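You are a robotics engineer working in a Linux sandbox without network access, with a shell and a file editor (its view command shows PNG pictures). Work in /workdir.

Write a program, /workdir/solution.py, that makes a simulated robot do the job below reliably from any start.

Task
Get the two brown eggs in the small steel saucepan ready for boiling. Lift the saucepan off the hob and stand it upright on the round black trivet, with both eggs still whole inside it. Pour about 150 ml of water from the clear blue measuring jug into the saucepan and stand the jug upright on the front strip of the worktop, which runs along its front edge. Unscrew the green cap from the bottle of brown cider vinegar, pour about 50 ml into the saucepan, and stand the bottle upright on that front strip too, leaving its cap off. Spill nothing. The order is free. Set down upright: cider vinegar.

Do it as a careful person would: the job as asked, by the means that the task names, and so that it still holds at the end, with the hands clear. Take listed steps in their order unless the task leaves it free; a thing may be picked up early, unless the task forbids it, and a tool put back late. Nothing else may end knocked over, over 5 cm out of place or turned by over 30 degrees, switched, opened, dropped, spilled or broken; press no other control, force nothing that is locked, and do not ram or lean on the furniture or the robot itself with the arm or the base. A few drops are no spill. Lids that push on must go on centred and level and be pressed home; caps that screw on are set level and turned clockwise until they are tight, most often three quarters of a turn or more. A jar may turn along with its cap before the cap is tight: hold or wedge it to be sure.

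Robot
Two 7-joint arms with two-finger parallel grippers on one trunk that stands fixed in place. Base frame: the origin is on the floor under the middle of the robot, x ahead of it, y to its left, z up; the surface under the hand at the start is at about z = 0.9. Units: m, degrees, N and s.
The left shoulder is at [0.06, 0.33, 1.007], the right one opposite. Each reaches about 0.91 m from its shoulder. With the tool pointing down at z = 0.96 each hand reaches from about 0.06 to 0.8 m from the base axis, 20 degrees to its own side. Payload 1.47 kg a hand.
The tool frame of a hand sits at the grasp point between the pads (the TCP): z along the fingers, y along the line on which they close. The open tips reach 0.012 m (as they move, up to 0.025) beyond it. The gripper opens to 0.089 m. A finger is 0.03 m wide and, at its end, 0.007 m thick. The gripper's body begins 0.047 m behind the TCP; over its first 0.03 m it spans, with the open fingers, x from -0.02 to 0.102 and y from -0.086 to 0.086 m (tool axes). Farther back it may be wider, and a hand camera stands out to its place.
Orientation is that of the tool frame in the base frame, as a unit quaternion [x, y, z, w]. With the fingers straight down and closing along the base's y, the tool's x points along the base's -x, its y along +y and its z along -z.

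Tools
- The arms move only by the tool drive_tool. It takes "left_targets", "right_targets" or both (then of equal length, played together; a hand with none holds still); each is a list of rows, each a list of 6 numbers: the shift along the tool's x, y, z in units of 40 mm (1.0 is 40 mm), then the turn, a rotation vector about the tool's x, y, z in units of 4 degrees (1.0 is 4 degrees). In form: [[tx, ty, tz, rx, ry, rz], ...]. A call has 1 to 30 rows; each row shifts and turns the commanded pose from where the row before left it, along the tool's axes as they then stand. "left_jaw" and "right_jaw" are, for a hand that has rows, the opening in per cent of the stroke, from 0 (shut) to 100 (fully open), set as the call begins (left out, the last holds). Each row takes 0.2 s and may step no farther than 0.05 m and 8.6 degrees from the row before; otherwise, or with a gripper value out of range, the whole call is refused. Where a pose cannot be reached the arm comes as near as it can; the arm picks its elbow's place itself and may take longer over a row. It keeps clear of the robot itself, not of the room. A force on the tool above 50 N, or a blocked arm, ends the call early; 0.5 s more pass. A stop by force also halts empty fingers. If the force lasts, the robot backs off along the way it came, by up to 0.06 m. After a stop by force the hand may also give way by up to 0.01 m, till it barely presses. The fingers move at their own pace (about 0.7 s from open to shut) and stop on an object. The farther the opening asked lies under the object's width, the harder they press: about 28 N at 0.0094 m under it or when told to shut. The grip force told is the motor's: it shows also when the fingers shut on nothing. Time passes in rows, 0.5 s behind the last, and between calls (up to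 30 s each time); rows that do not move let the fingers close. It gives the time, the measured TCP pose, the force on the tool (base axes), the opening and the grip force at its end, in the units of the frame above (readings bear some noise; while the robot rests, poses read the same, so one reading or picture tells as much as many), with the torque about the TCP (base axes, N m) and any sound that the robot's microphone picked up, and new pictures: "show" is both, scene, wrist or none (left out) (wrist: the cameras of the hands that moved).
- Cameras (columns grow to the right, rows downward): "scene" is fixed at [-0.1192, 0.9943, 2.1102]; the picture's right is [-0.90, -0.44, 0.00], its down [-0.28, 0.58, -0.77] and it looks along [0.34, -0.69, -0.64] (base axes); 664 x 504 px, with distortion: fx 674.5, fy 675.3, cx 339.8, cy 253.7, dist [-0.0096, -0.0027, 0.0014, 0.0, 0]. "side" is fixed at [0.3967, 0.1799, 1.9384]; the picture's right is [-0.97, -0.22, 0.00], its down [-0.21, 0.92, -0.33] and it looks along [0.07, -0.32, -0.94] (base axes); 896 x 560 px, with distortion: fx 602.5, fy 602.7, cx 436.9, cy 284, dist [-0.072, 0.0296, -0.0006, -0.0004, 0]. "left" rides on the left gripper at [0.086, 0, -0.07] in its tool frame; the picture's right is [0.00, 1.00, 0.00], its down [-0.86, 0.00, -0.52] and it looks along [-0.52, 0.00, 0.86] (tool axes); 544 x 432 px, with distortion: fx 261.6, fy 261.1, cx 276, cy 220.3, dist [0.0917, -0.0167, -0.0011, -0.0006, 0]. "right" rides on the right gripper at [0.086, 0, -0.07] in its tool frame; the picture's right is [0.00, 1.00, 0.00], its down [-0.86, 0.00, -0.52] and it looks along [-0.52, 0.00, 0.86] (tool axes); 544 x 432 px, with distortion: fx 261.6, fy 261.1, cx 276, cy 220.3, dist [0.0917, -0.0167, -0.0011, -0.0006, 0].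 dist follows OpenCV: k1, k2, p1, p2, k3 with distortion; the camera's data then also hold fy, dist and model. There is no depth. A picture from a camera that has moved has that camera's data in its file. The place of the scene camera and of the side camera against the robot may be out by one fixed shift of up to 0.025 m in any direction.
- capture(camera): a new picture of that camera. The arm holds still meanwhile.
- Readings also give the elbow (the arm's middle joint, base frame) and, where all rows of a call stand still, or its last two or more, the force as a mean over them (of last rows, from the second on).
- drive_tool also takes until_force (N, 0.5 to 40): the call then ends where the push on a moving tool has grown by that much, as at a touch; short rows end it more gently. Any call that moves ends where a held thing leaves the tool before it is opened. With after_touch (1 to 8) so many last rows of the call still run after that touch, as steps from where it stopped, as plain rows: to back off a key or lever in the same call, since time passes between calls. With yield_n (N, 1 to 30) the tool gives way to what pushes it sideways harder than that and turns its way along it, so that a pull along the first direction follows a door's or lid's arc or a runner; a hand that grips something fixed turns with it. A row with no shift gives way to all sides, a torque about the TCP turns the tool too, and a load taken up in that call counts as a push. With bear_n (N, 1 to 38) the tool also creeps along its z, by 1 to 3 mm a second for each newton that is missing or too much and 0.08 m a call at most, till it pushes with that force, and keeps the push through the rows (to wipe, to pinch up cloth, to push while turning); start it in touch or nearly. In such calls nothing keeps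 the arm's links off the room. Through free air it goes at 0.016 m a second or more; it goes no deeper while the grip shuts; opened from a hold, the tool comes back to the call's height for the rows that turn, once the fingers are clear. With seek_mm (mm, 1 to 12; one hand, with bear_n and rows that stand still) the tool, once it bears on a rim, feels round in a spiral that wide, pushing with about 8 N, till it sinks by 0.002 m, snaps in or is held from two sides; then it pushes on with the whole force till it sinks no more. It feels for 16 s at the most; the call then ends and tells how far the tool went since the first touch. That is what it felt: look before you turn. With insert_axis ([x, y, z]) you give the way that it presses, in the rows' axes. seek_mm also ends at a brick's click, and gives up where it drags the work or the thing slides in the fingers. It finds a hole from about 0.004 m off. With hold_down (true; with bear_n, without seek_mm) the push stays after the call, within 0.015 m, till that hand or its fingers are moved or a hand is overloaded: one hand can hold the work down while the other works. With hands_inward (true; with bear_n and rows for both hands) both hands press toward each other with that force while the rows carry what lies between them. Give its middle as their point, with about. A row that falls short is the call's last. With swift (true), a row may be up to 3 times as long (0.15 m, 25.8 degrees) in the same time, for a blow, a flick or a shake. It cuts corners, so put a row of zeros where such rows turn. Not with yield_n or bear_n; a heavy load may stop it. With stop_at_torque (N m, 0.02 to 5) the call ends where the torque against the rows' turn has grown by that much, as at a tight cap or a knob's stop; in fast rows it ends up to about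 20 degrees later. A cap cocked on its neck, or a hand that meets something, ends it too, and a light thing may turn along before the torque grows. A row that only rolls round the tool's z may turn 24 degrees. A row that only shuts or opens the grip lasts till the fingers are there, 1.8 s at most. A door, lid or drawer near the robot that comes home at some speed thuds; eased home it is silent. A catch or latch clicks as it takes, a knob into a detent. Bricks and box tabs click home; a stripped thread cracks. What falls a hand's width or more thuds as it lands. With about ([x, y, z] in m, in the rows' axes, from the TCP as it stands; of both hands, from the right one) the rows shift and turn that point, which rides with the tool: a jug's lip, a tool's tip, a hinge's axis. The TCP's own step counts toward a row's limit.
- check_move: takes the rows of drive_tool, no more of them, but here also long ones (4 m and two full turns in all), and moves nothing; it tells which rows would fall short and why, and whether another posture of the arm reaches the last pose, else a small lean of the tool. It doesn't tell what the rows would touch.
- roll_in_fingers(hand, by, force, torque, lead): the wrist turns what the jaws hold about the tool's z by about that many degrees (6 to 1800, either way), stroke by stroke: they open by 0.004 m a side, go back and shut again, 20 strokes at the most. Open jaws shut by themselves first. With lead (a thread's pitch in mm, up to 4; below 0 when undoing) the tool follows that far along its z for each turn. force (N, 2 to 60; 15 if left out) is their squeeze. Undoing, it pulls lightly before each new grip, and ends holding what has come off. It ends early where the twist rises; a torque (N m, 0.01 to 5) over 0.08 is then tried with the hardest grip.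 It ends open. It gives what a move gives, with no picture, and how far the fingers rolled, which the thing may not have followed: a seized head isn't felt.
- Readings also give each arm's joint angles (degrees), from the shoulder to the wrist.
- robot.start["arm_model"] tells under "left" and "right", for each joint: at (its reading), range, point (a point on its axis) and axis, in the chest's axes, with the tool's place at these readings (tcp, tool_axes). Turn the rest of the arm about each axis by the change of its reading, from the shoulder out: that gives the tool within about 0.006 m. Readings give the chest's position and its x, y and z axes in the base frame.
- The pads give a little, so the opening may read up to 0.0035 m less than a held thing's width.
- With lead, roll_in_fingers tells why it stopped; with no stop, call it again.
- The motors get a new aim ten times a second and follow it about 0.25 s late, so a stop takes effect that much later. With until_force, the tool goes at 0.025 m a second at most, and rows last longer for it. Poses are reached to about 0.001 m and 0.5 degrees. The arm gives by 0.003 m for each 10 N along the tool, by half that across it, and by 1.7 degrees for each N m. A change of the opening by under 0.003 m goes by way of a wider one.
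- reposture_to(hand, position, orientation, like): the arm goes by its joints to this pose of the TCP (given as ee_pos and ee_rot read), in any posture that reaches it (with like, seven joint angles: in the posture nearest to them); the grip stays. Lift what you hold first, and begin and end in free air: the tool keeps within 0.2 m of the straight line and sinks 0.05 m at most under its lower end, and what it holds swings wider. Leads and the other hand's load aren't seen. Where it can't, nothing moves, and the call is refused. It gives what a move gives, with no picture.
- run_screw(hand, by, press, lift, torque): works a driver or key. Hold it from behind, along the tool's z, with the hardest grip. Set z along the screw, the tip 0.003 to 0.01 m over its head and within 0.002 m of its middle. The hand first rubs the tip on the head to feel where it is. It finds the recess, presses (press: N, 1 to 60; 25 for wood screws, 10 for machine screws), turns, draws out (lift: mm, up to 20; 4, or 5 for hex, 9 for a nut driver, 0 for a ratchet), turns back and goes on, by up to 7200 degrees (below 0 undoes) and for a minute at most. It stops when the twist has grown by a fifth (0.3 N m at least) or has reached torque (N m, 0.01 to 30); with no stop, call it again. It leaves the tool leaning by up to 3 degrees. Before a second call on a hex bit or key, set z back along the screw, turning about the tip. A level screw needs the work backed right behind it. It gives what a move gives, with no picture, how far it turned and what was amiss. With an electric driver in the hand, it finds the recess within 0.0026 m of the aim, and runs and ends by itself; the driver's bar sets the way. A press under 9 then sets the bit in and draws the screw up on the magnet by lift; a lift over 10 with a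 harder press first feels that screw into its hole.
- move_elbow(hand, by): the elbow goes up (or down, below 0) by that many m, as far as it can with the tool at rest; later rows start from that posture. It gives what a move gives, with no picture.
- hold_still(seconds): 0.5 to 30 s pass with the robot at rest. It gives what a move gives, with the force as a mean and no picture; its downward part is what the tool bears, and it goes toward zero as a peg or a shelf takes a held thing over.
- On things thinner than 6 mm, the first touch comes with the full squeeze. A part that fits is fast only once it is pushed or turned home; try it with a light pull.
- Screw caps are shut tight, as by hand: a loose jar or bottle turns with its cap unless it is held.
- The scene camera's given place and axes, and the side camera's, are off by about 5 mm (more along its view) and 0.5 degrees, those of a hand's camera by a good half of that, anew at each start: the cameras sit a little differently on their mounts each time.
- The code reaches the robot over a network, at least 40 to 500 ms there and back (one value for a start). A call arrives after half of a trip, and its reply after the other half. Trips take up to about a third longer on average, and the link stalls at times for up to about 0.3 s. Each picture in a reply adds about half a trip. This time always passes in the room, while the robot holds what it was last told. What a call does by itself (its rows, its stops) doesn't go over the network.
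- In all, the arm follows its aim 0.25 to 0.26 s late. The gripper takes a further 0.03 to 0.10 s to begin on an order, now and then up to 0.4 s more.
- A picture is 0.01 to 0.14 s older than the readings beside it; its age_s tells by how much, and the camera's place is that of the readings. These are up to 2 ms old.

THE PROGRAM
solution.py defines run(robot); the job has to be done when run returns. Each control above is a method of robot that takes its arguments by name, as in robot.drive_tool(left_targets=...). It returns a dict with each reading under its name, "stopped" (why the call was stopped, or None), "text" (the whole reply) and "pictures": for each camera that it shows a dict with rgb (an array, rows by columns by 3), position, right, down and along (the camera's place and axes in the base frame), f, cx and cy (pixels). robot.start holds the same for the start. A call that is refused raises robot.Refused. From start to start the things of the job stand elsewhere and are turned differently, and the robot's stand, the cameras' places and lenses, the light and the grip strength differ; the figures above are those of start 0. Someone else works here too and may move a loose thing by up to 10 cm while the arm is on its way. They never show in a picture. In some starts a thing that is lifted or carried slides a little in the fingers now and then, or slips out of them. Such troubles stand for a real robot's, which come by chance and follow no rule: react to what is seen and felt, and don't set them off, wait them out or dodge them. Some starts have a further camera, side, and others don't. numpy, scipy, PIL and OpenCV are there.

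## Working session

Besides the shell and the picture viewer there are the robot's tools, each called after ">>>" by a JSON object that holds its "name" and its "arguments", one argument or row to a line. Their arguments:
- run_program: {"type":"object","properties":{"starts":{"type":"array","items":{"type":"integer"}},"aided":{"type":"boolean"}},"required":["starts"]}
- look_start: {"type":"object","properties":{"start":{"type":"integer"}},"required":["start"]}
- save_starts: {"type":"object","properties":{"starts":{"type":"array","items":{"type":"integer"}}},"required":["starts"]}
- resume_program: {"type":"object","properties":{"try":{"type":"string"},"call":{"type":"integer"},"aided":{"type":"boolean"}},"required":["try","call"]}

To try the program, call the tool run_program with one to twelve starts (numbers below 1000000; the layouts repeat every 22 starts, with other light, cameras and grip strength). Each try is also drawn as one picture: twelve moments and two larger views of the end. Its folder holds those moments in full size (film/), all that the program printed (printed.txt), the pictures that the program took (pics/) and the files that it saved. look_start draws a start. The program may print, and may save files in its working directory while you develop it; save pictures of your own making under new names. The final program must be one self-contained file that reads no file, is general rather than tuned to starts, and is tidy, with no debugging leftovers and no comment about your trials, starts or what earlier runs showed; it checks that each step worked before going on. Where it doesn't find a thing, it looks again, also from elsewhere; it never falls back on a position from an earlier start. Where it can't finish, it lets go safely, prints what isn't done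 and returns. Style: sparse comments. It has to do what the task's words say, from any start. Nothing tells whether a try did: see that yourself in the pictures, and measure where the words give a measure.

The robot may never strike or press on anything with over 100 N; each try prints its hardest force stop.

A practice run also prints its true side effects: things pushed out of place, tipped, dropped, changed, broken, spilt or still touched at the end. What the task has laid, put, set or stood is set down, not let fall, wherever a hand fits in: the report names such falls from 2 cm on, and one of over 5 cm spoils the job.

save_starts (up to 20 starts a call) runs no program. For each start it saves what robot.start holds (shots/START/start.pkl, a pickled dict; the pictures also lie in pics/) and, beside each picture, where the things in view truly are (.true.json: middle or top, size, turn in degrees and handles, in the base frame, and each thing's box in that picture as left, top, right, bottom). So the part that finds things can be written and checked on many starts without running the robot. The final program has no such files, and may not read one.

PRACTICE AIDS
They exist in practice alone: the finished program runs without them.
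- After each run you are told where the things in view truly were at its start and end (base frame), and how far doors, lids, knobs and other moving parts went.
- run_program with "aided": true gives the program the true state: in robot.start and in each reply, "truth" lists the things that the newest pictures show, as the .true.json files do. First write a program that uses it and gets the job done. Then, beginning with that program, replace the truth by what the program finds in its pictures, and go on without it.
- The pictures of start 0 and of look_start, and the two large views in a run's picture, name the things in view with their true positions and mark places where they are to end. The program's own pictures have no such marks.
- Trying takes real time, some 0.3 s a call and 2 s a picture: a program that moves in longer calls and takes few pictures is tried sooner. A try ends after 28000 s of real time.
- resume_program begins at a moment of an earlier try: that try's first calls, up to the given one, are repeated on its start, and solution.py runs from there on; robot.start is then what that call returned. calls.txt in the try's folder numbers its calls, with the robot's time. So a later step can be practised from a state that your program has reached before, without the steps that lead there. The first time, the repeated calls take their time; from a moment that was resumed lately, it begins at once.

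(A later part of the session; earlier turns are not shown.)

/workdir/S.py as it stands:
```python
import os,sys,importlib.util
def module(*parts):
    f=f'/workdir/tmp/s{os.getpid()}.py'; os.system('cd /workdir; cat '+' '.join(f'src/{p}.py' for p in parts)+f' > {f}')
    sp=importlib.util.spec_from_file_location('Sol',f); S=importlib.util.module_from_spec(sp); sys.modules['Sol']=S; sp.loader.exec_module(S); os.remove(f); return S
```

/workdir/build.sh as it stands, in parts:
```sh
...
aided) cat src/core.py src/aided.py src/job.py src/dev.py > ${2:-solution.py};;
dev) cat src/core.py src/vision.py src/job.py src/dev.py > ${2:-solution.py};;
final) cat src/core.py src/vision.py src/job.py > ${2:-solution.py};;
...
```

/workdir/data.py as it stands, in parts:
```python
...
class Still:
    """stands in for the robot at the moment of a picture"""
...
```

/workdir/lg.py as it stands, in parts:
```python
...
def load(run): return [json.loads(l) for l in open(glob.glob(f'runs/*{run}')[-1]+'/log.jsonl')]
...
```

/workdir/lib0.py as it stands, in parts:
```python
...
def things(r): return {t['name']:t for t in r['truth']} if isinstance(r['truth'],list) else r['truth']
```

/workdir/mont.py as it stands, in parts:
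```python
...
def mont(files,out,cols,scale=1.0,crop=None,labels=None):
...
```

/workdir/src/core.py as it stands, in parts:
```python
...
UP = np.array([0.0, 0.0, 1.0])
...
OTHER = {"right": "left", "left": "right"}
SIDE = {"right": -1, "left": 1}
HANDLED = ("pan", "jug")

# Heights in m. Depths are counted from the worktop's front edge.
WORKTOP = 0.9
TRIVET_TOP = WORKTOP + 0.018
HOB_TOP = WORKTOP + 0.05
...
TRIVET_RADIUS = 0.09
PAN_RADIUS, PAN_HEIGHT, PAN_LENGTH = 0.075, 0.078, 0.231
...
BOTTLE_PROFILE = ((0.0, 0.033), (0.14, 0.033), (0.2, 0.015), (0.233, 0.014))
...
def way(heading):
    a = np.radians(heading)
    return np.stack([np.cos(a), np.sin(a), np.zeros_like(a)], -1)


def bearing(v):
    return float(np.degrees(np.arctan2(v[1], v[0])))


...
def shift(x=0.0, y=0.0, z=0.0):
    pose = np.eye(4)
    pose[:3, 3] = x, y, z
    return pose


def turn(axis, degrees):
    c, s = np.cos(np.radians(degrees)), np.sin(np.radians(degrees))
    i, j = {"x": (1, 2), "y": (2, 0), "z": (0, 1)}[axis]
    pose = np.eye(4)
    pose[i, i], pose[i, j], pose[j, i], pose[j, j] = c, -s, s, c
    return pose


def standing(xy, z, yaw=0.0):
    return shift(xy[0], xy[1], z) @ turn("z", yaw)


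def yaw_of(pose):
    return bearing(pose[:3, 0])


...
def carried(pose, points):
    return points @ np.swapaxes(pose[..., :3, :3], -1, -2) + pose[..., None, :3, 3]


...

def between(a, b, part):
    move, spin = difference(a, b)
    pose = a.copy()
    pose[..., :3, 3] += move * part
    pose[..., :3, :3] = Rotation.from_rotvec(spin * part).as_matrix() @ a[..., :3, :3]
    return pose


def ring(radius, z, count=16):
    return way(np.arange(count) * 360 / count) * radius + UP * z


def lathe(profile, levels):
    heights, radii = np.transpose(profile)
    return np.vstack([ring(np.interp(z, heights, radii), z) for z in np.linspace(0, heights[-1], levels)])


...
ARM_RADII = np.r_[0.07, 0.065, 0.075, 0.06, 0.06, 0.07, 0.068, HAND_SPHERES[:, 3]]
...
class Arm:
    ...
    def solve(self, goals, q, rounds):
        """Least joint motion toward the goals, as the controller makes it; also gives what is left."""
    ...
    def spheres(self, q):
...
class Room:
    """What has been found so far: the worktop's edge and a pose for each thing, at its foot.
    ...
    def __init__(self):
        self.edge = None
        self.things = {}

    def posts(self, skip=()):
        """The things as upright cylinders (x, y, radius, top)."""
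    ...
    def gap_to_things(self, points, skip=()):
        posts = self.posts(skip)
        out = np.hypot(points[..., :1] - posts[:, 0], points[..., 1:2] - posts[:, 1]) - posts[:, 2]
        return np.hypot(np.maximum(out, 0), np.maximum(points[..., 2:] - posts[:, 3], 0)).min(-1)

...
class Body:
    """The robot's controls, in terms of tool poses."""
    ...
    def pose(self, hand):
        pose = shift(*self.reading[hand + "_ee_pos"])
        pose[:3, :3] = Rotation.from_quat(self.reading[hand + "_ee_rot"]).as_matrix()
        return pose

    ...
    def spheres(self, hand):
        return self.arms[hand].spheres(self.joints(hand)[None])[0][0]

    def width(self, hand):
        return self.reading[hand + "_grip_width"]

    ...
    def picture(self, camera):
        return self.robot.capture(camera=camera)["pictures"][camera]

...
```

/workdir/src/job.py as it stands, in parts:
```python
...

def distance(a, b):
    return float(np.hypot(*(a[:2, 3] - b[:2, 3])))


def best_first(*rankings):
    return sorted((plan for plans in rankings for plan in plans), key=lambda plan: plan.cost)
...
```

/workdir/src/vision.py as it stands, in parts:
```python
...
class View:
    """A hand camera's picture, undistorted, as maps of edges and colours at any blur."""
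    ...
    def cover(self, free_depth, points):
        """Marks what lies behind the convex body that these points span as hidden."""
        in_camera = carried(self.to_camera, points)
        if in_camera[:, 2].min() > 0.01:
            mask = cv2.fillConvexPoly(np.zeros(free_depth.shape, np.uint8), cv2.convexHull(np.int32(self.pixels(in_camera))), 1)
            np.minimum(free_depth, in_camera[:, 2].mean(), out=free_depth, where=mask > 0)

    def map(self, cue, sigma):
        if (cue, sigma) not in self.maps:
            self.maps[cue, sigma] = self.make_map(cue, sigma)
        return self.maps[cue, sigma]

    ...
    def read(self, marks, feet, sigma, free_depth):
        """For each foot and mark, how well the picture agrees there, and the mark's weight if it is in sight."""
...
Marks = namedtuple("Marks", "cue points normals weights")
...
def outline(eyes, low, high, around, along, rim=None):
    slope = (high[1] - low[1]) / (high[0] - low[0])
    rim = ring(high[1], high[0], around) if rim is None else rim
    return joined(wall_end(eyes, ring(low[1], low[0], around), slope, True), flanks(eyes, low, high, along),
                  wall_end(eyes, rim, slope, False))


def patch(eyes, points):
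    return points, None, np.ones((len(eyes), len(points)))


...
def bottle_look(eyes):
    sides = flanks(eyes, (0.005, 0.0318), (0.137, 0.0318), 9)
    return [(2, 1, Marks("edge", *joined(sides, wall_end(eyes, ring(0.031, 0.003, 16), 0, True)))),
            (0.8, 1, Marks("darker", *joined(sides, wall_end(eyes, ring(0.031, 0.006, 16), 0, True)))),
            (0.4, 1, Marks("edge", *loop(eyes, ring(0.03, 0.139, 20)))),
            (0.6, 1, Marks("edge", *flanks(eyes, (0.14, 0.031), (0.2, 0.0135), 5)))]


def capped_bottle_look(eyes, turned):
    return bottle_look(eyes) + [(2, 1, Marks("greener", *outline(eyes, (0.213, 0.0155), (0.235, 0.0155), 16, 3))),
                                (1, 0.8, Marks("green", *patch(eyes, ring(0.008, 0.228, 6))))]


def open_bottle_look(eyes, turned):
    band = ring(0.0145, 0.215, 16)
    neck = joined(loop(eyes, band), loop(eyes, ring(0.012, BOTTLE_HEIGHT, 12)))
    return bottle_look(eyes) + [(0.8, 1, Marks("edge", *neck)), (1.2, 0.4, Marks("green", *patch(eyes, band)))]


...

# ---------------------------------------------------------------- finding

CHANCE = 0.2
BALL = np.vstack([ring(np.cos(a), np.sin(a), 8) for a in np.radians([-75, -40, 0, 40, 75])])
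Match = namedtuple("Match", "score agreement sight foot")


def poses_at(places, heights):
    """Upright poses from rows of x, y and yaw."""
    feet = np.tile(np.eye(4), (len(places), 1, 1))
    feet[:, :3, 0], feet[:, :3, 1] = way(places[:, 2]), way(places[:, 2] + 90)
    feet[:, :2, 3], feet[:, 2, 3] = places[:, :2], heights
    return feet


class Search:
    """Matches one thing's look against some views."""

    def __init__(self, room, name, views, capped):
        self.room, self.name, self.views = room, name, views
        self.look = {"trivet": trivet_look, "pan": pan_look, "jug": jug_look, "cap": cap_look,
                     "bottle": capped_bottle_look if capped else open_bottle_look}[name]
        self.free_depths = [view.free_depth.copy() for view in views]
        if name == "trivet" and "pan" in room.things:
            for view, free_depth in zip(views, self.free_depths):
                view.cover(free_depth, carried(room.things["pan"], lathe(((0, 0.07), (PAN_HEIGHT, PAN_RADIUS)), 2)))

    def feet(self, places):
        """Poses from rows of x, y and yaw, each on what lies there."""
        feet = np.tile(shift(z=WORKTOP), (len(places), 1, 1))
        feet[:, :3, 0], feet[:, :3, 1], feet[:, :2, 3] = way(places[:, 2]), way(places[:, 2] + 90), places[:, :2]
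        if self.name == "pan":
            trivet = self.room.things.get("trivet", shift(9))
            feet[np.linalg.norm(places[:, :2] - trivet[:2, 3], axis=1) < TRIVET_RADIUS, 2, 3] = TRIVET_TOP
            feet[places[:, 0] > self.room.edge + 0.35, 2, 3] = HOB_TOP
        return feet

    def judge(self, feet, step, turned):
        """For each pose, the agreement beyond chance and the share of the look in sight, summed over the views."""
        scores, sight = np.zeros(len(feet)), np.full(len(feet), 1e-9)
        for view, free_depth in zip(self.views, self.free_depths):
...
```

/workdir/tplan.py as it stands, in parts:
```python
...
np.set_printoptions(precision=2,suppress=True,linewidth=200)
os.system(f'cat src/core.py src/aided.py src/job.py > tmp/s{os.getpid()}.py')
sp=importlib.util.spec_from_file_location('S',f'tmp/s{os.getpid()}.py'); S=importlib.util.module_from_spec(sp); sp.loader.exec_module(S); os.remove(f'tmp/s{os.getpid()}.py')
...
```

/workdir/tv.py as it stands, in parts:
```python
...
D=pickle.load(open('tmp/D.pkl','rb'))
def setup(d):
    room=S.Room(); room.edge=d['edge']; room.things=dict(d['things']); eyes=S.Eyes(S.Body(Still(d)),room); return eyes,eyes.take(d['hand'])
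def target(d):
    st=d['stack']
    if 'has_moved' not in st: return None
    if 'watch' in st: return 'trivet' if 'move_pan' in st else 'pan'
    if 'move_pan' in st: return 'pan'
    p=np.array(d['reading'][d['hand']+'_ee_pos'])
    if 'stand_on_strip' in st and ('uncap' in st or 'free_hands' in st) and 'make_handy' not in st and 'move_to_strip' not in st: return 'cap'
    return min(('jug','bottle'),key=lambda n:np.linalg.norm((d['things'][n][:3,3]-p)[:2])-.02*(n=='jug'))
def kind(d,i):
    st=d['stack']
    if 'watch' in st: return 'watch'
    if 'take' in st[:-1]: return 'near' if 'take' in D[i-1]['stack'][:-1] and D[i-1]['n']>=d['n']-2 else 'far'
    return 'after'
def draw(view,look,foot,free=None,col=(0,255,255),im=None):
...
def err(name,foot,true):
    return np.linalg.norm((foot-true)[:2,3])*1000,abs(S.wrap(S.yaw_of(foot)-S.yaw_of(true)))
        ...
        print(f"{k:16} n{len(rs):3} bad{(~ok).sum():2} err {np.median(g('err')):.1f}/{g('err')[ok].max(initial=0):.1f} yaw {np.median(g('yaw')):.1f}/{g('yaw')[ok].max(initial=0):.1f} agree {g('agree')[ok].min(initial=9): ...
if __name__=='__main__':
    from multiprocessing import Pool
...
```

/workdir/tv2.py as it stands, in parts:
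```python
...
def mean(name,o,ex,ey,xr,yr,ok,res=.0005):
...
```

```bash
cd /workdir && export OMP_NUM_THREADS=1 OPENBLAS_NUM_THREADS=1; cat > t5.py <<'EOF'
from tv import *
RS=pickle.load(open('tmp/RS.pkl','rb'))
for x,l in RS:
    if x[0]['i']==517:
        for r in x: print(r['key'],r['foot'][:3,3],round(r['score'],2),round(r['agree'],2),round(r['sight'],2),round(r['rival'],2),D[517]['things'][r['key'].split()[0]][:3,3])
        ims=[]
        for i in range(517,521):
            eyes,v=setup(D[i]); im=None
            for r in x:
                if r['key'].split()[0] in('bottle','cap'):
                    s=S.Search(eyes.room,r['key'].split()[0],[v],False); im=draw(v,s.look,r['foot'],s.free_depths[0] if im is None else None,im=im)
            ims.append(im)
        mont(ims,'v/m.png',2,1.2)
print(D[517]['run'],D[23]['run'],D[23]['stack'],D[23]['things']['cap'][:3,3],D[23]['tilt'])
EOF
python t5.py 2>&1 | tail -30 | cut -c1-260
```

```text
trivet last [0.425 0.145 0.9  ] 0.71 0.58 1.85 0.06 [0.423 0.144 0.9  ]
pan last [0.429 0.151 0.918] 1.67 0.97 2.16 0.32 [0.426 0.149 0.918]
jug last [ 0.389 -0.117  0.9  ] 0.95 0.75 1.72 0.34 [ 0.386 -0.118  0.9  ]
bottle last [0.389 0.186 0.9  ] 0.53 0.5 1.74 0.53 [0.386 0.361 0.9  ]
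cap last [0.385 0.353 0.9  ] 0.72 0.56 2.0 0.72 [0.384 0.521 0.9  ]
007_start207 006_start101 ['free_hands', 'stand_on_strip', 'has_moved', 'take'] [0.384 0.532 0.9  ] {'pan': 0, 'trivet': 0, 'jug': 0, 'bottle': 0, 'cap': 0}
```

View /workdir/v/m.png

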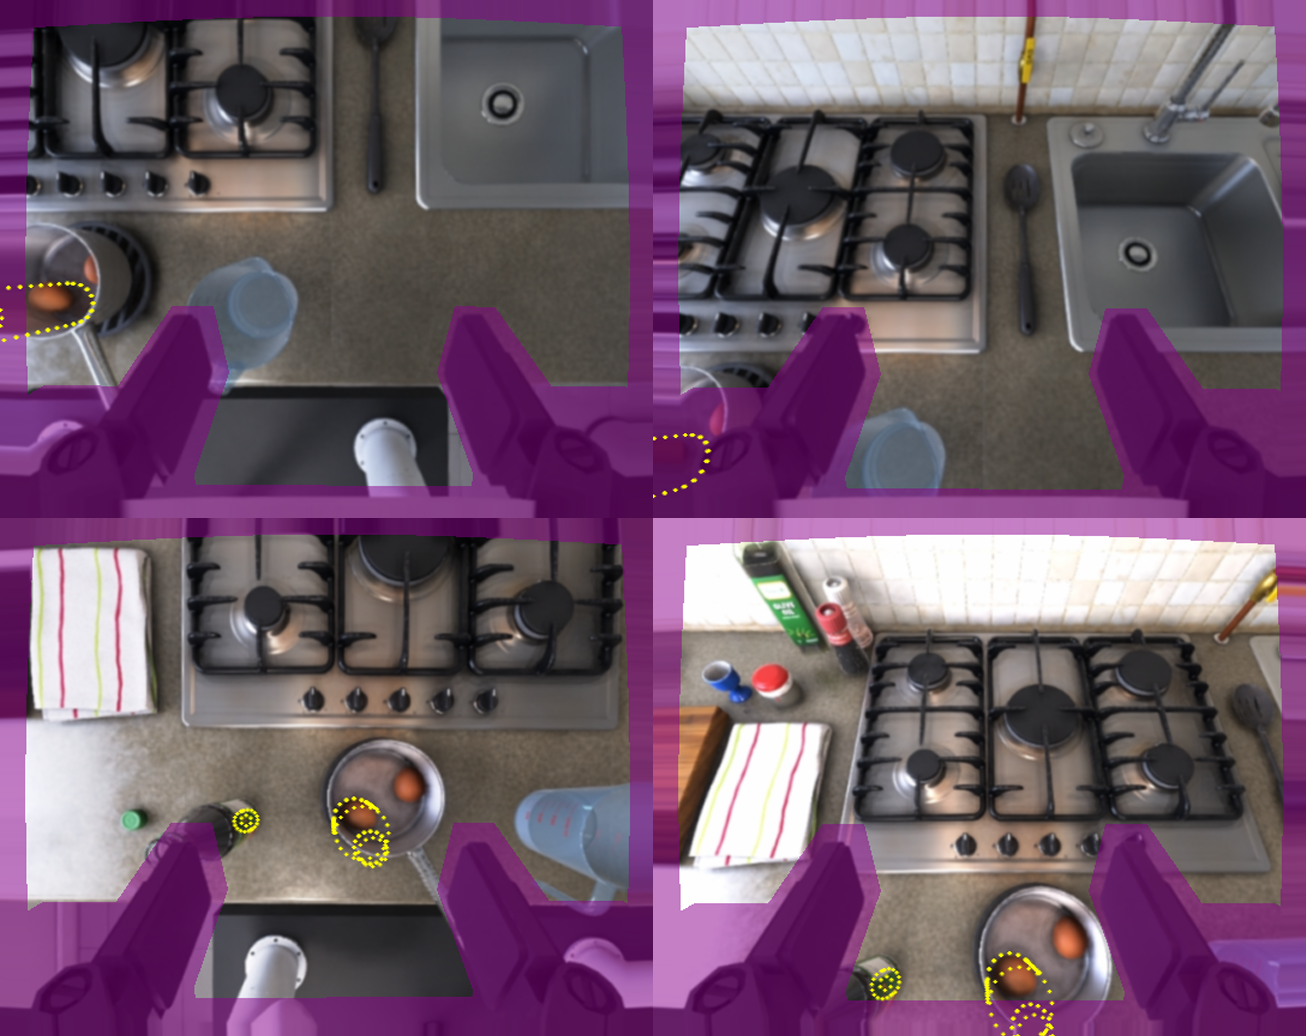

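```bash
cd /workdir && export OMP_NUM_THREADS=1 OPENBLAS_NUM_THREADS=1; cat dist.py; cat slide.py; python dist.py start200 start201 start202 start203 start204 start205 start206 start207 start209 start210 start213 start215 2>&1 | tail -40 | cut -c1-220
```

```text
"""things that moved while not held, and slides in the fingers"""
import sys,numpy as np
from lg import load,SH
from scipy.spatial.transform import Rotation as R
for run in sys.argv[1:]:
    L=[e for e in load(run) if 'reply' in e]; last={}; pose={}; held={}; out=[]; rel={}
    for e in L:
        r=e['reply']
        for h in('left','right'):
            if h+'_ee_pos' in r: pose[h]=(np.array(r[h+'_ee_pos']),R.from_quat(r[h+'_ee_rot']),r[h+'_grip_width'],r[h+'_finger_force'])
        if r.get('stopped') and 'lower' not in e['stack']: out.append(f"{e['n']} STOP {'>'.join(e['stack'][-3:])} {r['stopped'][:80]}")
        if r.get('sound') or r.get('sounds'): out.append(f"{e['n']} SOUND {r.get('sound') or r.get('sounds')}")
        if e['call']!='capture': continue
        for k,v in e['truth'].items():
            if k not in SH or k=='lid': continue
            p=np.array(v[0]); hs=[h for h in pose if pose[h][3]>3 and np.linalg.norm(pose[h][0]-p)<.1]
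            if hs:
                h=hs[0]; q=pose[h][1].inv().apply(p-pose[h][0])
                if k in rel and np.linalg.norm(q-rel[k])>.003: out.append(f"{e['n']} slide {SH[k]} {(q-rel[k]).round(3)} tilt {v[2]} {'>'.join(e['stack'][-3:])}")
                rel[k]=q; last.pop(k,None)
            else:
                rel.pop(k,None)
                if k in last and np.linalg.norm(p-last[k])>.004: out.append(f"{e['n']} moved {SH[k]} {(p-last[k]).round(3)} {'>'.join(e['stack'][-3:])}")
                last[k]=p
    print(run,'real',L[-1]['real'],out)
import sys,numpy as np
from lg import load,SH
from scipy.spatial.transform import Rotation as R
run,a,b,k,h=sys.argv[1],int(sys.argv[2]),int(sys.argv[3]),sys.argv[4],sys.argv[5]
k={v:n for n,v in SH.items()}[k]
for e in load(run):
    if 'reply' not in e or not a<=e['n']<=b: continue
    r=e['reply']
    if h+'_ee_pos' not in r or k not in e['truth']: continue
    v=e['truth'][k]; q=R.from_quat(r[h+'_ee_rot']).inv().apply(np.array(v[0])-r[h+'_ee_pos'])
    print(e['n'],r['time'],e['call'][:5],'>'.join(e['stack'][-4:]),'z',r[h+'_ee_pos'][2],'rel',q.round(3),'yaw,tilt',v[1:], 'w',r[h+'_grip_width'],r[h+'_finger_force'],r[h+'_ft_torque'])
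start200 real 717 ['26 STOP _run_code>uncap>unscrew it has come off its thread and is still held']
start201 real 817 ['26 STOP _run_code>uncap>unscrew it has come off its thread and is still held']
start202 real 1003 ['27 STOP _run_code>uncap>unscrew it has come off its thread and is still held']
start203 real 811 ['26 STOP _run_code>uncap>unscrew it has come off its thread and is still held']
start204 real 1020 ['71 STOP _run_code>uncap>unscrew it has come off its thread and is still held', '112 slide pan [0.001 0.    0.008] tilt 2 _run_code>move_pan>_carry_look']
start205 real 848 ['26 STOP _run_code>uncap>unscrew it has come off its thread and is still held', '78 slide jug [0.001 0.001 0.004] tilt 0 _run_code>pour>_carry_look', '119 slide bot [-0.004  0.     0.   ] tilt 1 pour>s
start206 real 984 ['27 STOP _run_code>uncap>unscrew it has come off its thread and is still held']
start207 real 776 ['26 STOP _run_code>uncap>unscrew it has come off its thread and is still held']
start209 real 835 ['27 STOP _run_code>uncap>unscrew it has come off its thread and is still held', '57 slide pan [-0.001  0.     0.006] tilt 1 _run_code>move_pan>_carry_look', '80 slide jug [0.    0.001 0.013] tilt 1 _ru
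start210 real 787 ['27 STOP _run_code>uncap>unscrew it has come off its thread and is still held']
start213 real 845 ['26 STOP _run_code>uncap>unscrew it has come off its thread and is still held']
start215 real 900 ['27 STOP _run_code>uncap>unscrew it has come off its thread and is still held']
```

```bash
cd /workdir && export OMP_NUM_THREADS=1 OPENBLAS_NUM_THREADS=1; python dist.py start205 start209 2>&1 | tr ',' '\n' | cut -c1-220; python slide.py start209 70 100 jug right | cut -c1-220; python slide.py start209 100 135 bot left | cut -c1-220;  python slide.py start209 100 135 bot right | cut -c1-220 | head -0
```

```text
start205 real 848 ['26 STOP _run_code>uncap>unscrew it has come off its thread and is still held'
 '78 slide jug [0.001 0.001 0.004] tilt 0 _run_code>pour>_carry_look'
 '119 slide bot [-0.004  0.     0.   ] tilt 1 pour>stand_on_strip>_carry_look']
start209 real 835 ['27 STOP _run_code>uncap>unscrew it has come off its thread and is still held'
 '57 slide pan [-0.001  0.     0.006] tilt 1 _run_code>move_pan>_carry_look'
 '80 slide jug [0.    0.001 0.013] tilt 1 _run_code>pour>_carry_look']
70 163.1 drive close_on>go_exactly>go>follow z 1.0774 rel [-0.002 -0.059  0.111] yaw,tilt [-166.0, 0] w 0.0712 0.1 [-0.05, -0.01, 0.05]
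71 164.1 drive close_on>go_exactly>go>follow z 1.0775 rel [ 0.    -0.06   0.111] yaw,tilt [-166.0, 0] w 0.0712 0.0 [0.03, 0.01, 0.01]
72 167.6 drive take>close_on>go>follow z 1.0075 rel [-0.    -0.061  0.04 ] yaw,tilt [-166.0, 0] w 0.0712 0.0 [0.02, 0.0, -0.01]
73 169.5 drive _run_code>pour>take>jaw z 1.008 rel [-0.   -0.06  0.04] yaw,tilt [-166.0, 0] w 0.0502 28.4 [-0.13, 0.01, -0.03]
74 171.2 drive pour>lift>go>follow z 1.0276 rel [-0.    -0.059  0.04 ] yaw,tilt [-166.0, 1] w 0.0502 27.6 [-0.07, 0.27, 0.0]
75 172.9 hold_ pour>lift>bears_load>weigh z 1.0276 rel [-0.    -0.059  0.04 ] yaw,tilt [-166.0, 1] w 0.0502 27.5 [-0.07, 0.29, -0.01]
76 175.7 hold_ _run_code>pour>weight>weigh z 1.0276 rel [-0.    -0.059  0.04 ] yaw,tilt [-166.0, 1] w 0.0502 27.8 [-0.03, 0.27, -0.02]
79 181.9 drive _carry_look>carry>go>follow z 1.0301 rel [ 0.    -0.058  0.053] yaw,tilt [-60.0, 1] w 0.0509 24.1 [-0.26, -0.13, 0.0]
82 186.9 drive _dose>tip>go>follow z 1.1274 rel [-0.    -0.059  0.053] yaw,tilt [-59.0, 50] w 0.0495 26.8 [-0.04, -0.03, 0.01]
83 189.8 hold_ pour>_dose>weight>weigh z 1.1275 rel [ 0.    -0.058  0.053] yaw,tilt [-59.0, 50] w 0.0495 26.1 [0.01, 0.02, -0.05]
86 192.4 hold_ pour>_dose>bears_load>weigh z 1.1275 rel [ 0.    -0.058  0.053] yaw,tilt [-59.0, 50] w 0.0495 26.0 [0.01, 0.01, 0.0]
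87 196.7 drive _dose>tip>go>follow z 1.0263 rel [ 0.    -0.059  0.053] yaw,tilt [-60.0, 0] w 0.0495 26.9 [-0.24, -0.13, 0.07]
89 201.6 drive _carry_look>carry>go>follow z 1.0297 rel [-0.001 -0.058  0.053] yaw,tilt [-60.0, 0] w 0.0495 26.4 [-0.27, -0.14, 0.02]
91 203.8 drive stand_on_strip>set_down>lower>follow z 1.0204 rel [ 0.    -0.059  0.052] yaw,tilt [-60.0, 0] w 0.0495 26.7 [-0.19, -0.13, 0.0]
92 205.2 drive stand_on_strip>set_down>release>jaw z 1.0207 rel [ 0.001 -0.058  0.054] yaw,tilt [-60.0, 0] w 0.0715 0.0 [0.01, 0.01, 0.01]
93 207.2 drive set_down>release>go>follow z 1.0892 rel [ 0.    -0.059  0.123] yaw,tilt [-60.0, 0] w 0.0715 0.1 [-0.03, -0.03, 0.0]
94 208.4 drive set_down>release>go>follow z 1.15 rel [ 0.001 -0.028  0.181] yaw,tilt [-60.0, 0] w 0.0715 0.1 [0.01, 0.05, 0.0]
96 211.4 drive enter_any>enter>go>follow z 1.269 rel [-0.064  0.028  0.322] yaw,tilt [-60.0, 0] w 0.0715 0.1 [0.02, 0.01, 0.03]
97 212.5 move_ _run_code>pour>stand_on_strip>stand_by z 1.2699 rel [-0.065  0.028  0.323] yaw,tilt [-60.0, 0] w 0.0715 0.0 [0.01, -0.03, 0.03]
98 236.2 drive take>enter>go>follow z 1.2699 rel [-0.065  0.028  0.323] yaw,tilt [-60.0, 0] w 0.0715 0.1 [0.02, 0.0, 0.01]
100 238.2 drive pour>take>go>follow z 1.2699 rel [-0.064  0.028  0.323] yaw,tilt [-60.0, 0] w 0.0715 0.1 [0.0, 0.02, -0.02]
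100 238.2 drive pour>take>go>follow z 0.9905 rel [ 0.04  -0.001  0.081] yaw,tilt [22.0, 0] w 0.0888 0.1 [0.02, 0.01, -0.02]
102 240.3 drive close_on>go_exactly>go>follow z 0.9898 rel [ 0.041 -0.001  0.084] yaw,tilt [22.0, 0] w 0.0888 0.0 [-0.05, -0.01, 0.02]
103 244.8 drive take>close_on>go>follow z 0.989 rel [ 0.027  0.    -0.005] yaw,tilt [22.0, 0] w 0.0888 0.0 [0.03, -0.01, -0.02]
104 246.8 drive _run_code>pour>take>jaw z 0.989 rel [ 0.028  0.    -0.005] yaw,tilt [22.0, 0] w 0.065 28.0 [0.05, -0.06, 0.02]
105 248.4 drive pour>lift>go>follow z 1.0081 rel [ 0.027 -0.    -0.005] yaw,tilt [22.0, 0] w 0.065 27.5 [0.03, 0.0, -0.01]
106 250.2 hold_ pour>lift>bears_load>weigh z 1.0082 rel [ 0.027 -0.    -0.005] yaw,tilt [22.0, 0] w 0.065 28.3 [0.02, -0.02, -0.03]
107 253.0 hold_ _run_code>pour>weight>weigh z 1.0082 rel [ 0.027 -0.    -0.005] yaw,tilt [22.0, 0] w 0.065 27.8 [0.01, 0.0, -0.01]
110 257.2 drive _carry_look>carry>go>follow z 1.0271 rel [ 0.027  0.    -0.005] yaw,tilt [-31.0, 0] w 0.065 28.4 [-0.04, 0.01, 0.02]
113 263.3 drive _dose>tip>go>follow z 1.0132 rel [ 0.027  0.    -0.005] yaw,tilt [-3.0, 69] w 0.065 27.8 [-0.06, -0.04, -0.02]
114 266.1 hold_ pour>_dose>weight>weigh z 1.0131 rel [ 0.027  0.    -0.005] yaw,tilt [-3.0, 69] w 0.065 27.8 [-0.02, -0.06, -0.01]
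117 268.8 hold_ pour>_dose>bears_load>weigh z 1.0131 rel [ 0.027  0.    -0.005] yaw,tilt [-3.0, 69] w 0.065 28.0 [-0.04, -0.03, 0.01]
118 274.0 drive _dose>tip>go>follow z 1.0159 rel [ 0.027  0.    -0.005] yaw,tilt [-31.0, 1] w 0.065 28.3 [-0.01, 0.0, -0.01]
120 279.4 drive _carry_look>carry>go>follow z 1.0121 rel [ 0.027 -0.    -0.005] yaw,tilt [9.0, 0] w 0.065 27.8 [0.03, 0.02, 0.0]
122 282.6 drive stand_on_strip>set_down>lower>follow z 0.9891 rel [ 0.028  0.    -0.005] yaw,tilt [9.0, 0] w 0.065 28.5 [-0.02, 0.01, 0.02]
123 284.0 drive stand_on_strip>set_down>release>jaw z 0.9893 rel [ 0.027 -0.001 -0.003] yaw,tilt [9.0, 0] w 0.0889 0.0 [0.0, -0.01, 0.01]
124 286.0 drive set_down>release>go>follow z 0.9896 rel [ 0.042 -0.001  0.085] yaw,tilt [9.0, 0] w 0.0889 0.0 [-0.01, 0.0, 0.01]
125 287.5 drive set_down>release>go>follow z 1.1377 rel [-0.104 -0.     0.109] yaw,tilt [9.0, 0] w 0.0889 0.3 [-0.02, -0.01, -0.02]
127 292.2 drive enter_any>enter>go>follow z 1.2691 rel [-0.066  0.069  0.313] yaw,tilt [9.0, 0] w 0.0889 0.0 [0.0, -0.01, 0.01]
128 293.3 move_ _run_code>pour>stand_on_strip>stand_by z 1.2696 rel [-0.067  0.069  0.313] yaw,tilt [9.0, 0] w 0.0889 0.1 [-0.02, -0.05, -0.01]
129 295.2 drive enter_any>enter>go>follow z 1.2697 rel [-0.067  0.069  0.313] yaw,tilt [9.0, 0] w 0.0889 0.0 [0.0, 0.01, 0.0]
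131 297.3 drive _run_module_as_main>_run_code>survey>follow z 1.2696 rel [-0.067  0.069  0.313] yaw,tilt [9.0, 0] w 0.0889 0.0 [0.04, 0.01, 0.01]
133 299.6 drive enter_any>enter>go>follow z 1.2882 rel [-0.074  0.063  0.272] yaw,tilt [9.0, 0] w 0.0889 0.1 [0.0, 0.0, -0.02]
135 301.6 drive _run_module_as_main>_run_code>survey>follow z 1.2921 rel [-0.218  0.06   0.17 ] yaw,tilt [9.0, 0] w 0.0889 0.0 [0.0, 0.01, 0.02]
```

```bash
cd /workdir && python - <<'EOF'
import re
s=open('src/vision.py').read()
a=s.index('def capped_bottle_look'); b=s.index('def open_bottle_look')
s=s[:a]+'''def closure_look(eyes, turned):
    return [(2, 1, Marks("greener", *outline(eyes, (0.213, 0.0155), (0.235, 0.0155), 16, 3))),
            (1, 0.8, Marks("green", *patch(eyes, ring(0.008, 0.228, 6))))]


def capped_bottle_look(eyes, turned):
    return bottle_look(eyes) + closure_look(eyes, turned)


'''+s[b:]
a=s.index('# ---------------------------------------------------------------- finding')
s=s[:a]+'''# ---------------------------------------------------------------- finding

CHANCE = 0.2
LEAST_AGREEMENT = {"trivet": 0.42, "pan": 0.6, "jug": 0.5, "bottle": 0.44, "cap": 0.6}
OPAQUE = {"pan": lathe(((0, 0.07), (PAN_HEIGHT, PAN_RADIUS)), 2), "bottle": lathe(BOTTLE_PROFILE[:2], 2)}
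BALL = np.vstack([ring(np.cos(a), np.sin(a), 8) for a in np.radians([-75, -40, 0, 40, 75])])
HOB_LINES = (0.277, 0.293)
Match = namedtuple("Match", "sure score agreement sight foot")


class Search:
    """Matches one thing's look against some views."""

    def __init__(self, room, name, views, look=None):
        self.room, self.name, self.views = room, name, views
        self.look = look or {"trivet": trivet_look, "pan": pan_look, "jug": jug_look, "cap": cap_look,
                             "bottle": capped_bottle_look if room.capped else open_bottle_look}[name]
        self.free_depths = [view.free_depth.copy() for view in views]
        for other in OPAQUE.keys() & room.things.keys() - {name}:
            for view, free_depth in zip(views, self.free_depths):
                view.cover(free_depth, carried(room.things[other], OPAQUE[other]))

    def feet(self, places):
        """Poses from rows of x, y and yaw, each on what lies there."""
        feet = np.tile(shift(z=WORKTOP), (len(places), 1, 1))
        feet[:, :3, 0], feet[:, :3, 1], feet[:, :2, 3] = way(places[:, 2]), way(places[:, 2] + 90), places[:, :2]
        if self.name == "pan":
            trivet = self.room.things.get("trivet", shift(9))
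            feet[np.linalg.norm(places[:, :2] - trivet[:2, 3], axis=1) < TRIVET_RADIUS, 2, 3] = TRIVET_TOP
            feet[places[:, 0] > self.room.edge + 0.35, 2, 3] = HOB_TOP
        return feet

    def judge(self, feet, step, turned):
        """For each pose, the agreement beyond chance and the share of the look in sight, summed over the views."""
        scores, sight = np.zeros(len(feet)), np.full(len(feet), 1e-9)
        for view, free_depth in zip(self.views, self.free_depths):
            eyes = np.einsum("ni,nij->nj", view.eye - feet[:, :3, 3], feet[:, :3, :3])
            reach = max(np.linalg.norm(eyes - 0.1 * UP, axis=1).min(), 0.15)
            sigma = int(np.clip(round(0.5 * view.lens[0, 0] * step / reach), 1, 8))
            look = self.look(eyes, turned)
            total = sum(importance for importance, _, _ in look)
            for importance, full, marks in look:
                values, weights = view.read(marks, feet, sigma, free_depth)
                seen = weights.sum(1) + 1e-9
                share = importance / total * seen / np.maximum(marks.weights.sum(1), 1)
                scores += share * (np.minimum((values * weights).sum(1) / seen / full, 1) - CHANCE)
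                sight += share
        return scores, sight

    def best_of(self, places, step, turned):
        return places[self.judge(self.feet(places), step, turned)[0].argmax()]

    def climb(self, place, step, turned, times=2):
        around = np.array(sorted(product(range(-2, 3), range(-2, 3), range(-2, 3) if turned else [0]), key=np.linalg.norm))
        for _ in range(times):
            place = self.best_of(place + around * (step, step, 500 * step), step, turned)
        return place

    def settle(self, place):
        """The match within about 0.015 m of this place."""
        turned = self.name in HANDLED
        feet = self.feet(self.climb(self.climb(place, 0.003, turned), 0.001, turned)[None])
        (score,), (sight,) = self.judge(feet, 0.003, turned)
        agreement = CHANCE + score / sight
        return Match(sight > 0.35 and agreement > LEAST_AGREEMENT[self.name], score, agreement, sight, feet[0])

    def within(self, xs, ys):
        step = 0.007 if self.name in ("bottle", "cap") else 0.01
        grid = np.stack(np.meshgrid(np.arange(*xs, step), np.arange(*ys, step), [0]), -1)[:, :, 0]
        places = grid.reshape(-1, 3)
        scores = np.hstack([self.judge(self.feet(part), step, False)[0] for part in np.array_split(places, 1 + len(places) // 2500)])
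        if self.name != "pan":
            scores[self.room.gap_to_things(places, THINGS[THINGS.index(self.name):]) < 0.01] = -1
        peaks = np.flatnonzero(scores == cv2.dilate(scores.reshape(grid.shape[:2]), np.ones((5, 5))).ravel())
        matches = []
        for place in places[peaks[np.argsort(-scores[peaks])[:6]]]:
            place = self.climb(place, 0.004, False, 1)
            if self.name in HANDLED:
                place = self.best_of(place + np.outer(np.arange(0, 360, 3), (0, 0, 1)), 0.004, True)
            matches.append(self.settle(place))
        return max(matches, key=lambda match: (match.sure, match.score))

    def as_before(self):
        foot = self.room.things[self.name]
        return self.settle(np.r_[foot[:2, 3], yaw_of(foot)])

    def nearby(self):
        x, y = self.room.things[self.name][:2, 3]
        return self.within((max(x - 0.13, self.room.edge), x + 0.131), (y - 0.13, y + 0.131))

    def anywhere(self):
        return self.within((self.room.edge + 0.01, self.room.edge + (0.7 if self.name == "pan" else 0.32)), (-0.75, 0.75))

    def unless_as_before(self, match):
        """The match at the place last noted, unless this one is clearly better."""
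        if self.name not in self.room.things:
            return match
        before = self.as_before()
        return match if match.sure and 0.8 * match.score > before.score else before


def line_strengths(views, xs):
    """How clearly a line along y shows at each x, at the worktop's height."""
    ys = np.arange(-0.7, 0.7, 0.01)
    points, feet = np.outer(ys, (0, 1, 0)), np.array([shift(x, 0, WORKTOP) for x in xs])
    total, seen = np.zeros(len(xs)), np.full(len(xs), 20.0)
    for view in views:
        normals = np.cross((0, 1, 0), view.eye - feet[:, None, :3, 3] - points)
        values, weights = view.read(Marks("edge", points, normals, np.ones(len(ys))), feet, 1, view.free_depth)
        total += (values * weights).sum(1)
        seen += weights.sum(1)
    return total / seen


class Eyes:
    """Finds the worktop's edge and the things in the hand cameras' pictures, and notes them in the room."""

    def __init__(self, body, room):
        self.body, self.room = body, room

    def take(self, hand):
        """A new view, with the robot's own fingers and its other arm marked as hiding what lies behind."""
        view = View(self.body.picture(hand))
        tool, half = self.body.pose(hand), self.body.width(hand) / 2
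        for side in (1, -1):
            pad = product((-0.017, 0.017), (half - 0.002, half + 0.012), (-0.03, 0.027 - 0.25 * half))
            link = product((-0.02, 0.02), (half, half + 0.028), (-0.035, -0.008 - 0.25 * half))
            base = product((-0.02, 0.02), (0.03, 0.09), (-0.05, -0.045))
            for corners in (list(pad), [*link, *base]):
                view.cover(view.free_depth, carried(tool, np.multiply(corners, (1, side, 1))))
        view.cover(view.free_depth, carried(tool, np.array(list(product((-0.02, 0.036), (-0.07, 0.07), (-0.05, -0.048))))))
        for centre, radius in zip(self.body.spheres(OTHER[hand]), ARM_RADII):
            view.cover(view.free_depth, centre + radius * BALL)
        return view

    def note(self, name, match):
        if match.sure:
            self.room.things[name] = match.foot
        return match.sure

    def find_edge(self, views):
        """The worktop's edge is the line that has the hob's front behind it."""
        xs = np.arange(0.12, 0.48, 0.002)
        scores = np.mean([line_strengths(views, xs + depth) for depth in (0, *HOB_LINES)], 0)
        if scores.max() > 0.35:
            self.room.edge = xs[scores.argmax()]
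        return self.room.edge is not None

    def find_all(self, views):
        """Tells what it could not find."""
        if not self.find_edge(views):
            return ["worktop"]
        missing = []
        for name in THINGS:
            if name != "cap" or not self.room.capped:
                search = Search(self.room, name, views)
                if not self.note(name, search.unless_as_before(search.anywhere())):
                    missing.append(name)
        return [name for name in missing if name != "cap"]

    def find(self, name, view):
        return self.note(name, Search(self.room, name, [view]).nearby())

    def sees_change(self, name, view, tolerance):
        """Whether a view, poor as it may be, speaks clearly against the place noted for a thing."""
        search = Search(self.room, name, [view])
        match = search.unless_as_before(search.nearby())
        return match.sight > 0.35 and (match.agreement < 0.3 or distance(match.foot, self.room.things[name]) > tolerance)

    def centre_on_cap(self, views):
        """The views differ by a turn about the bottle. The camera's own error turns along, and so drops out."""
        matches = [Search(self.room, "bottle", [view], closure_look).as_before() for view in views]
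        if not all(match.sure for match in matches):
            return False
        turns = [turn("z", bearing(view.to_camera[0, :3]))[:2, :2] for view in views]
        terms = np.vstack([np.hstack([np.eye(2), spin]) for spin in turns])
        solution = np.linalg.solve(terms, np.hstack([match.foot[:2, 3] for match in matches]))
        self.room.things["bottle"] = standing(solution[:2], WORKTOP)
        return True
'''
open('src/vision.py','w').write(s)

c=open('src/core.py').read()
c=c.replace('''HANDLED = ("pan", "jug")
''','''THINGS = ("trivet", "pan", "jug", "bottle", "cap")
HANDLED = ("pan", "jug")
''')
c=c.replace('''        self.edge = None
        self.things = {}
''','''        self.edge = None
        self.things = {}
        self.capped = True
''')
c=c.replace('''def between(a, b, part):''','''def distance(a, b):
    return float(np.hypot(*(a[:2, 3] - b[:2, 3])))


def between(a, b, part):''')
open('src/core.py','w').write(c)
j=open('src/job.py').read()
j=j.replace('''def distance(a, b):
    return float(np.hypot(*(a[:2, 3] - b[:2, 3])))


''','')
open('src/job.py','w').write(j)
EOF
cat > tv4.py <<'EOF'
"""Eyes API tests: sees_change with and without moves; centre_on_cap"""
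from tv import *
def setup2(d):
    room=S.Room(); room.edge=d['edge']; room.things=dict(d['things']); room.capped=d['capped']
    if d['capped']: room.things.pop('cap')
    eyes=S.Eyes(S.Body(Still(d)),room); return eyes,eyes.take(d['hand'])
def one(i):
    d=D[i]; name=target(d); k=kind(d,i); eyes,v=setup2(d); room=eyes.room; true=d['things'][name]; rng=np.random.default_rng(i)
    belief=true
    if k=='near':
        e2,v2=setup2(D[i-1]); assert e2.find(name,v2); belief=e2.room.things[name]
    room.things[name]=belief; se=S.Search(room,name,[v]); m=se.unless_as_before(se.nearby()); still=(S.distance(m.foot,belief)*1000,m.agreement,m.sight)
    out=[]
    for r in (.018,.03,.06,.1):
        room.things[name]=S.shift(*(S.way(rng.uniform(0,360))*r))@belief@S.turn('z',rng.uniform(-20,20)*(name in S.HANDLED))
        ch=eyes.sees_change(name,v,.01 if k=='near' else .02); ok=eyes.find(name,v)
        out.append((ch,ok,err(name,room.things[name],true)[0]))
    return dict(i=i,key=name+('' if name!='bottle' else '-c' if d['capped'] else '-o')+' '+k,still=still,moved=out)
if __name__=='__main__':
    from multiprocessing import Pool
    idx=[i for i,d in enumerate(D) if target(d) and kind(d,i) in('near','watch') and not('watch' in d['stack'] and d['run'].startswith('006'))]
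    R=Pool(2).map(one,idx)
    for k in sorted({r['key'] for r in R}):
        rs=[r for r in R if r['key']==k]; st=np.array([r['still'] for r in rs]); mv=np.array([r['moved'] for r in rs],float)
        print(f'{k:14}',len(rs),'still d',np.sort(st[:,0])[[len(rs)//2,-3,-2,-1]].round(1),'agree',st[:,1].min().round(2),'sight',st[:,2].min().round(2),'| detected',mv[:,:,0].sum(0),'found',mv[:,:,1].sum(0),'bad',((mv[:,:,2]>15)*mv[:,:,1]).sum(0))
    for i,d in enumerate(D[:-1]):
        if d['stack'][-2:]==['uncap','take'] and D[i+1]['stack'][-2:]==['uncap','take'] and D[i+1]['hand']==d['hand']:
            eyes,v=setup2(d); v2=setup2(D[i+1])[1]; true=d['things']['cap']; room=eyes.room; room.things['bottle']=S.shift(.004,-.003)@room.things['bottle']
            ms=[S.Search(room,'bottle',[x],S.closure_look).as_before() for x in(v,v2)]; ok=eyes.centre_on_cap([v,v2])
            print(d['run'],ok,((room.things['bottle']-true)[:2,3]*1000).round(1),[(((m.foot-true)[:2,3]*1000).round(1).tolist(),round(m.agreement,2),round(m.sight,2)) for m in ms])
EOF
export OMP_NUM_THREADS=1 OPENBLAS_NUM_THREADS=1; time python tv4.py 2>&1 | tail -40 | cut -c1-260
```

```text
bottle-c near  16 still d [2.2 5.  6.3 8.1] agree 0.58 sight 0.52 | detected [16. 16. 16. 16.] found [16. 16. 16. 16.] bad [0. 0. 0. 0.]
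bottle-o near  17 still d [ 2.2  6.7  8.  12.4] agree 0.36 sight 0.61 | detected [17. 17. 17. 16.] found [14. 12. 14. 13.] bad [1. 1. 0. 0.]
jug near       20 still d [1.  3.  5.  6.7] agree 0.53 sight 0.6 | detected [20. 20. 20. 19.] found [19. 18. 18. 19.] bad [0. 0. 0. 0.]
pan near       16 still d [2.2 4.5 4.5 5. ] agree 0.82 sight 0.83 | detected [16. 16. 16. 16.] found [16. 16. 16. 16.] bad [0. 0. 0. 0.]
pan watch      48 still d [ 4.5 10.3 10.3 10.4] agree 0.83 sight 0.45 | detected [ 8. 48. 48. 48.] found [48. 48. 48. 48.] bad [0. 0. 0. 0.]
trivet watch   24 still d [ 5.  12.  13.2 16.1] agree 0.45 sight 0.33 | detected [ 4. 22. 23. 23.] found [23. 23. 23. 23.] bad [2. 2. 2. 2.]
006_start101 True [-0.5  0. ] [([-1.0, -3.0], np.float64(0.95), np.float64(1.0)), ([0.0, 3.0], np.float64(0.96), np.float64(1.0))]
006_start114 True [-1.   0.5] [([2.0, 1.0], np.float64(0.95), np.float64(1.0)), ([-4.0, 0.0], np.float64(1.0), np.float64(1.0))]
006_start116 True [0. 1.] [([-1.0, 4.0], np.float64(0.96), np.float64(1.0)), ([1.0, -2.0], np.float64(0.94), np.float64(1.0))]
006_start124 True [-0.5 -0. ] [([0.0, 3.0], np.float64(0.95), np.float64(1.0)), ([-1.0, -3.0], np.float64(0.98), np.float64(1.0))]
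007_start200 True [-1.8 -0.6] [([2.0, 0.0], np.float64(0.94), np.float64(1.0)), ([-3.0, 3.0], np.float64(0.96), np.float64(1.0))]
007_start201 True [-1.6 -0.2] [([0.0, 2.0], np.float64(0.88), np.float64(1.0)), ([-4.0, 1.0], np.float64(0.96), np.float64(1.0))]
007_start202 True [-0.7  0.4] [([-2.0, 4.0], np.float64(0.96), np.float64(1.0)), ([3.0, 1.0], np.float64(0.9), np.float64(1.0))]
007_start203 True [ 0.8 -0.2] [([-1.0, 0.0], np.float64(0.98), np.float64(1.0)), ([1.0, -2.0], np.float64(1.0), np.float64(1.0))]
007_start204 True [-0.1  1.1] [([0.0, 2.0], np.float64(0.9), np.float64(1.0)), ([-1.0, 1.0], np.float64(0.94), np.float64(1.0))]
007_start205 True [ 0.  -0.2] [([-1.0, -1.0], np.float64(0.96), np.float64(1.0)), ([1.0, -1.0], np.float64(1.0), np.float64(1.0))]
007_start206 True [0.3 0.4] [([4.0, 1.0], np.float64(0.93), np.float64(1.0)), ([-1.0, 4.0], np.float64(0.97), np.float64(1.0))]
007_start207 True [-1.4  0.7] [([0.0, 1.0], np.float64(0.94), np.float64(1.0)), ([-2.0, 2.0], np.float64(1.0), np.float64(1.0))]
007_start209 True [-0.4  1.2] [([-2.0, -1.0], np.float64(0.88), np.float64(1.0)), ([2.0, 0.0], np.float64(0.9), np.float64(1.0))]
007_start210 True [-1.2  0. ] [([-2.0, 1.0], np.float64(0.93), np.float64(1.0)), ([-2.0, -1.0], np.float64(0.96), np.float64(1.0))]
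007_start213 True [-0.7  1.1] [([-4.0, 0.0], np.float64(0.91), np.float64(1.0)), ([1.0, -2.0], np.float64(0.96), np.float64(1.0))]
007_start215 True [-0.8 -0.9] [([1.0, -2.0], np.float64(0.94), np.float64(1.0)), ([0.0, 1.0], np.float64(0.97), np.float64(1.0))]
real	6m4.610s
user	11m29.053s
sys	0m6.937s
```

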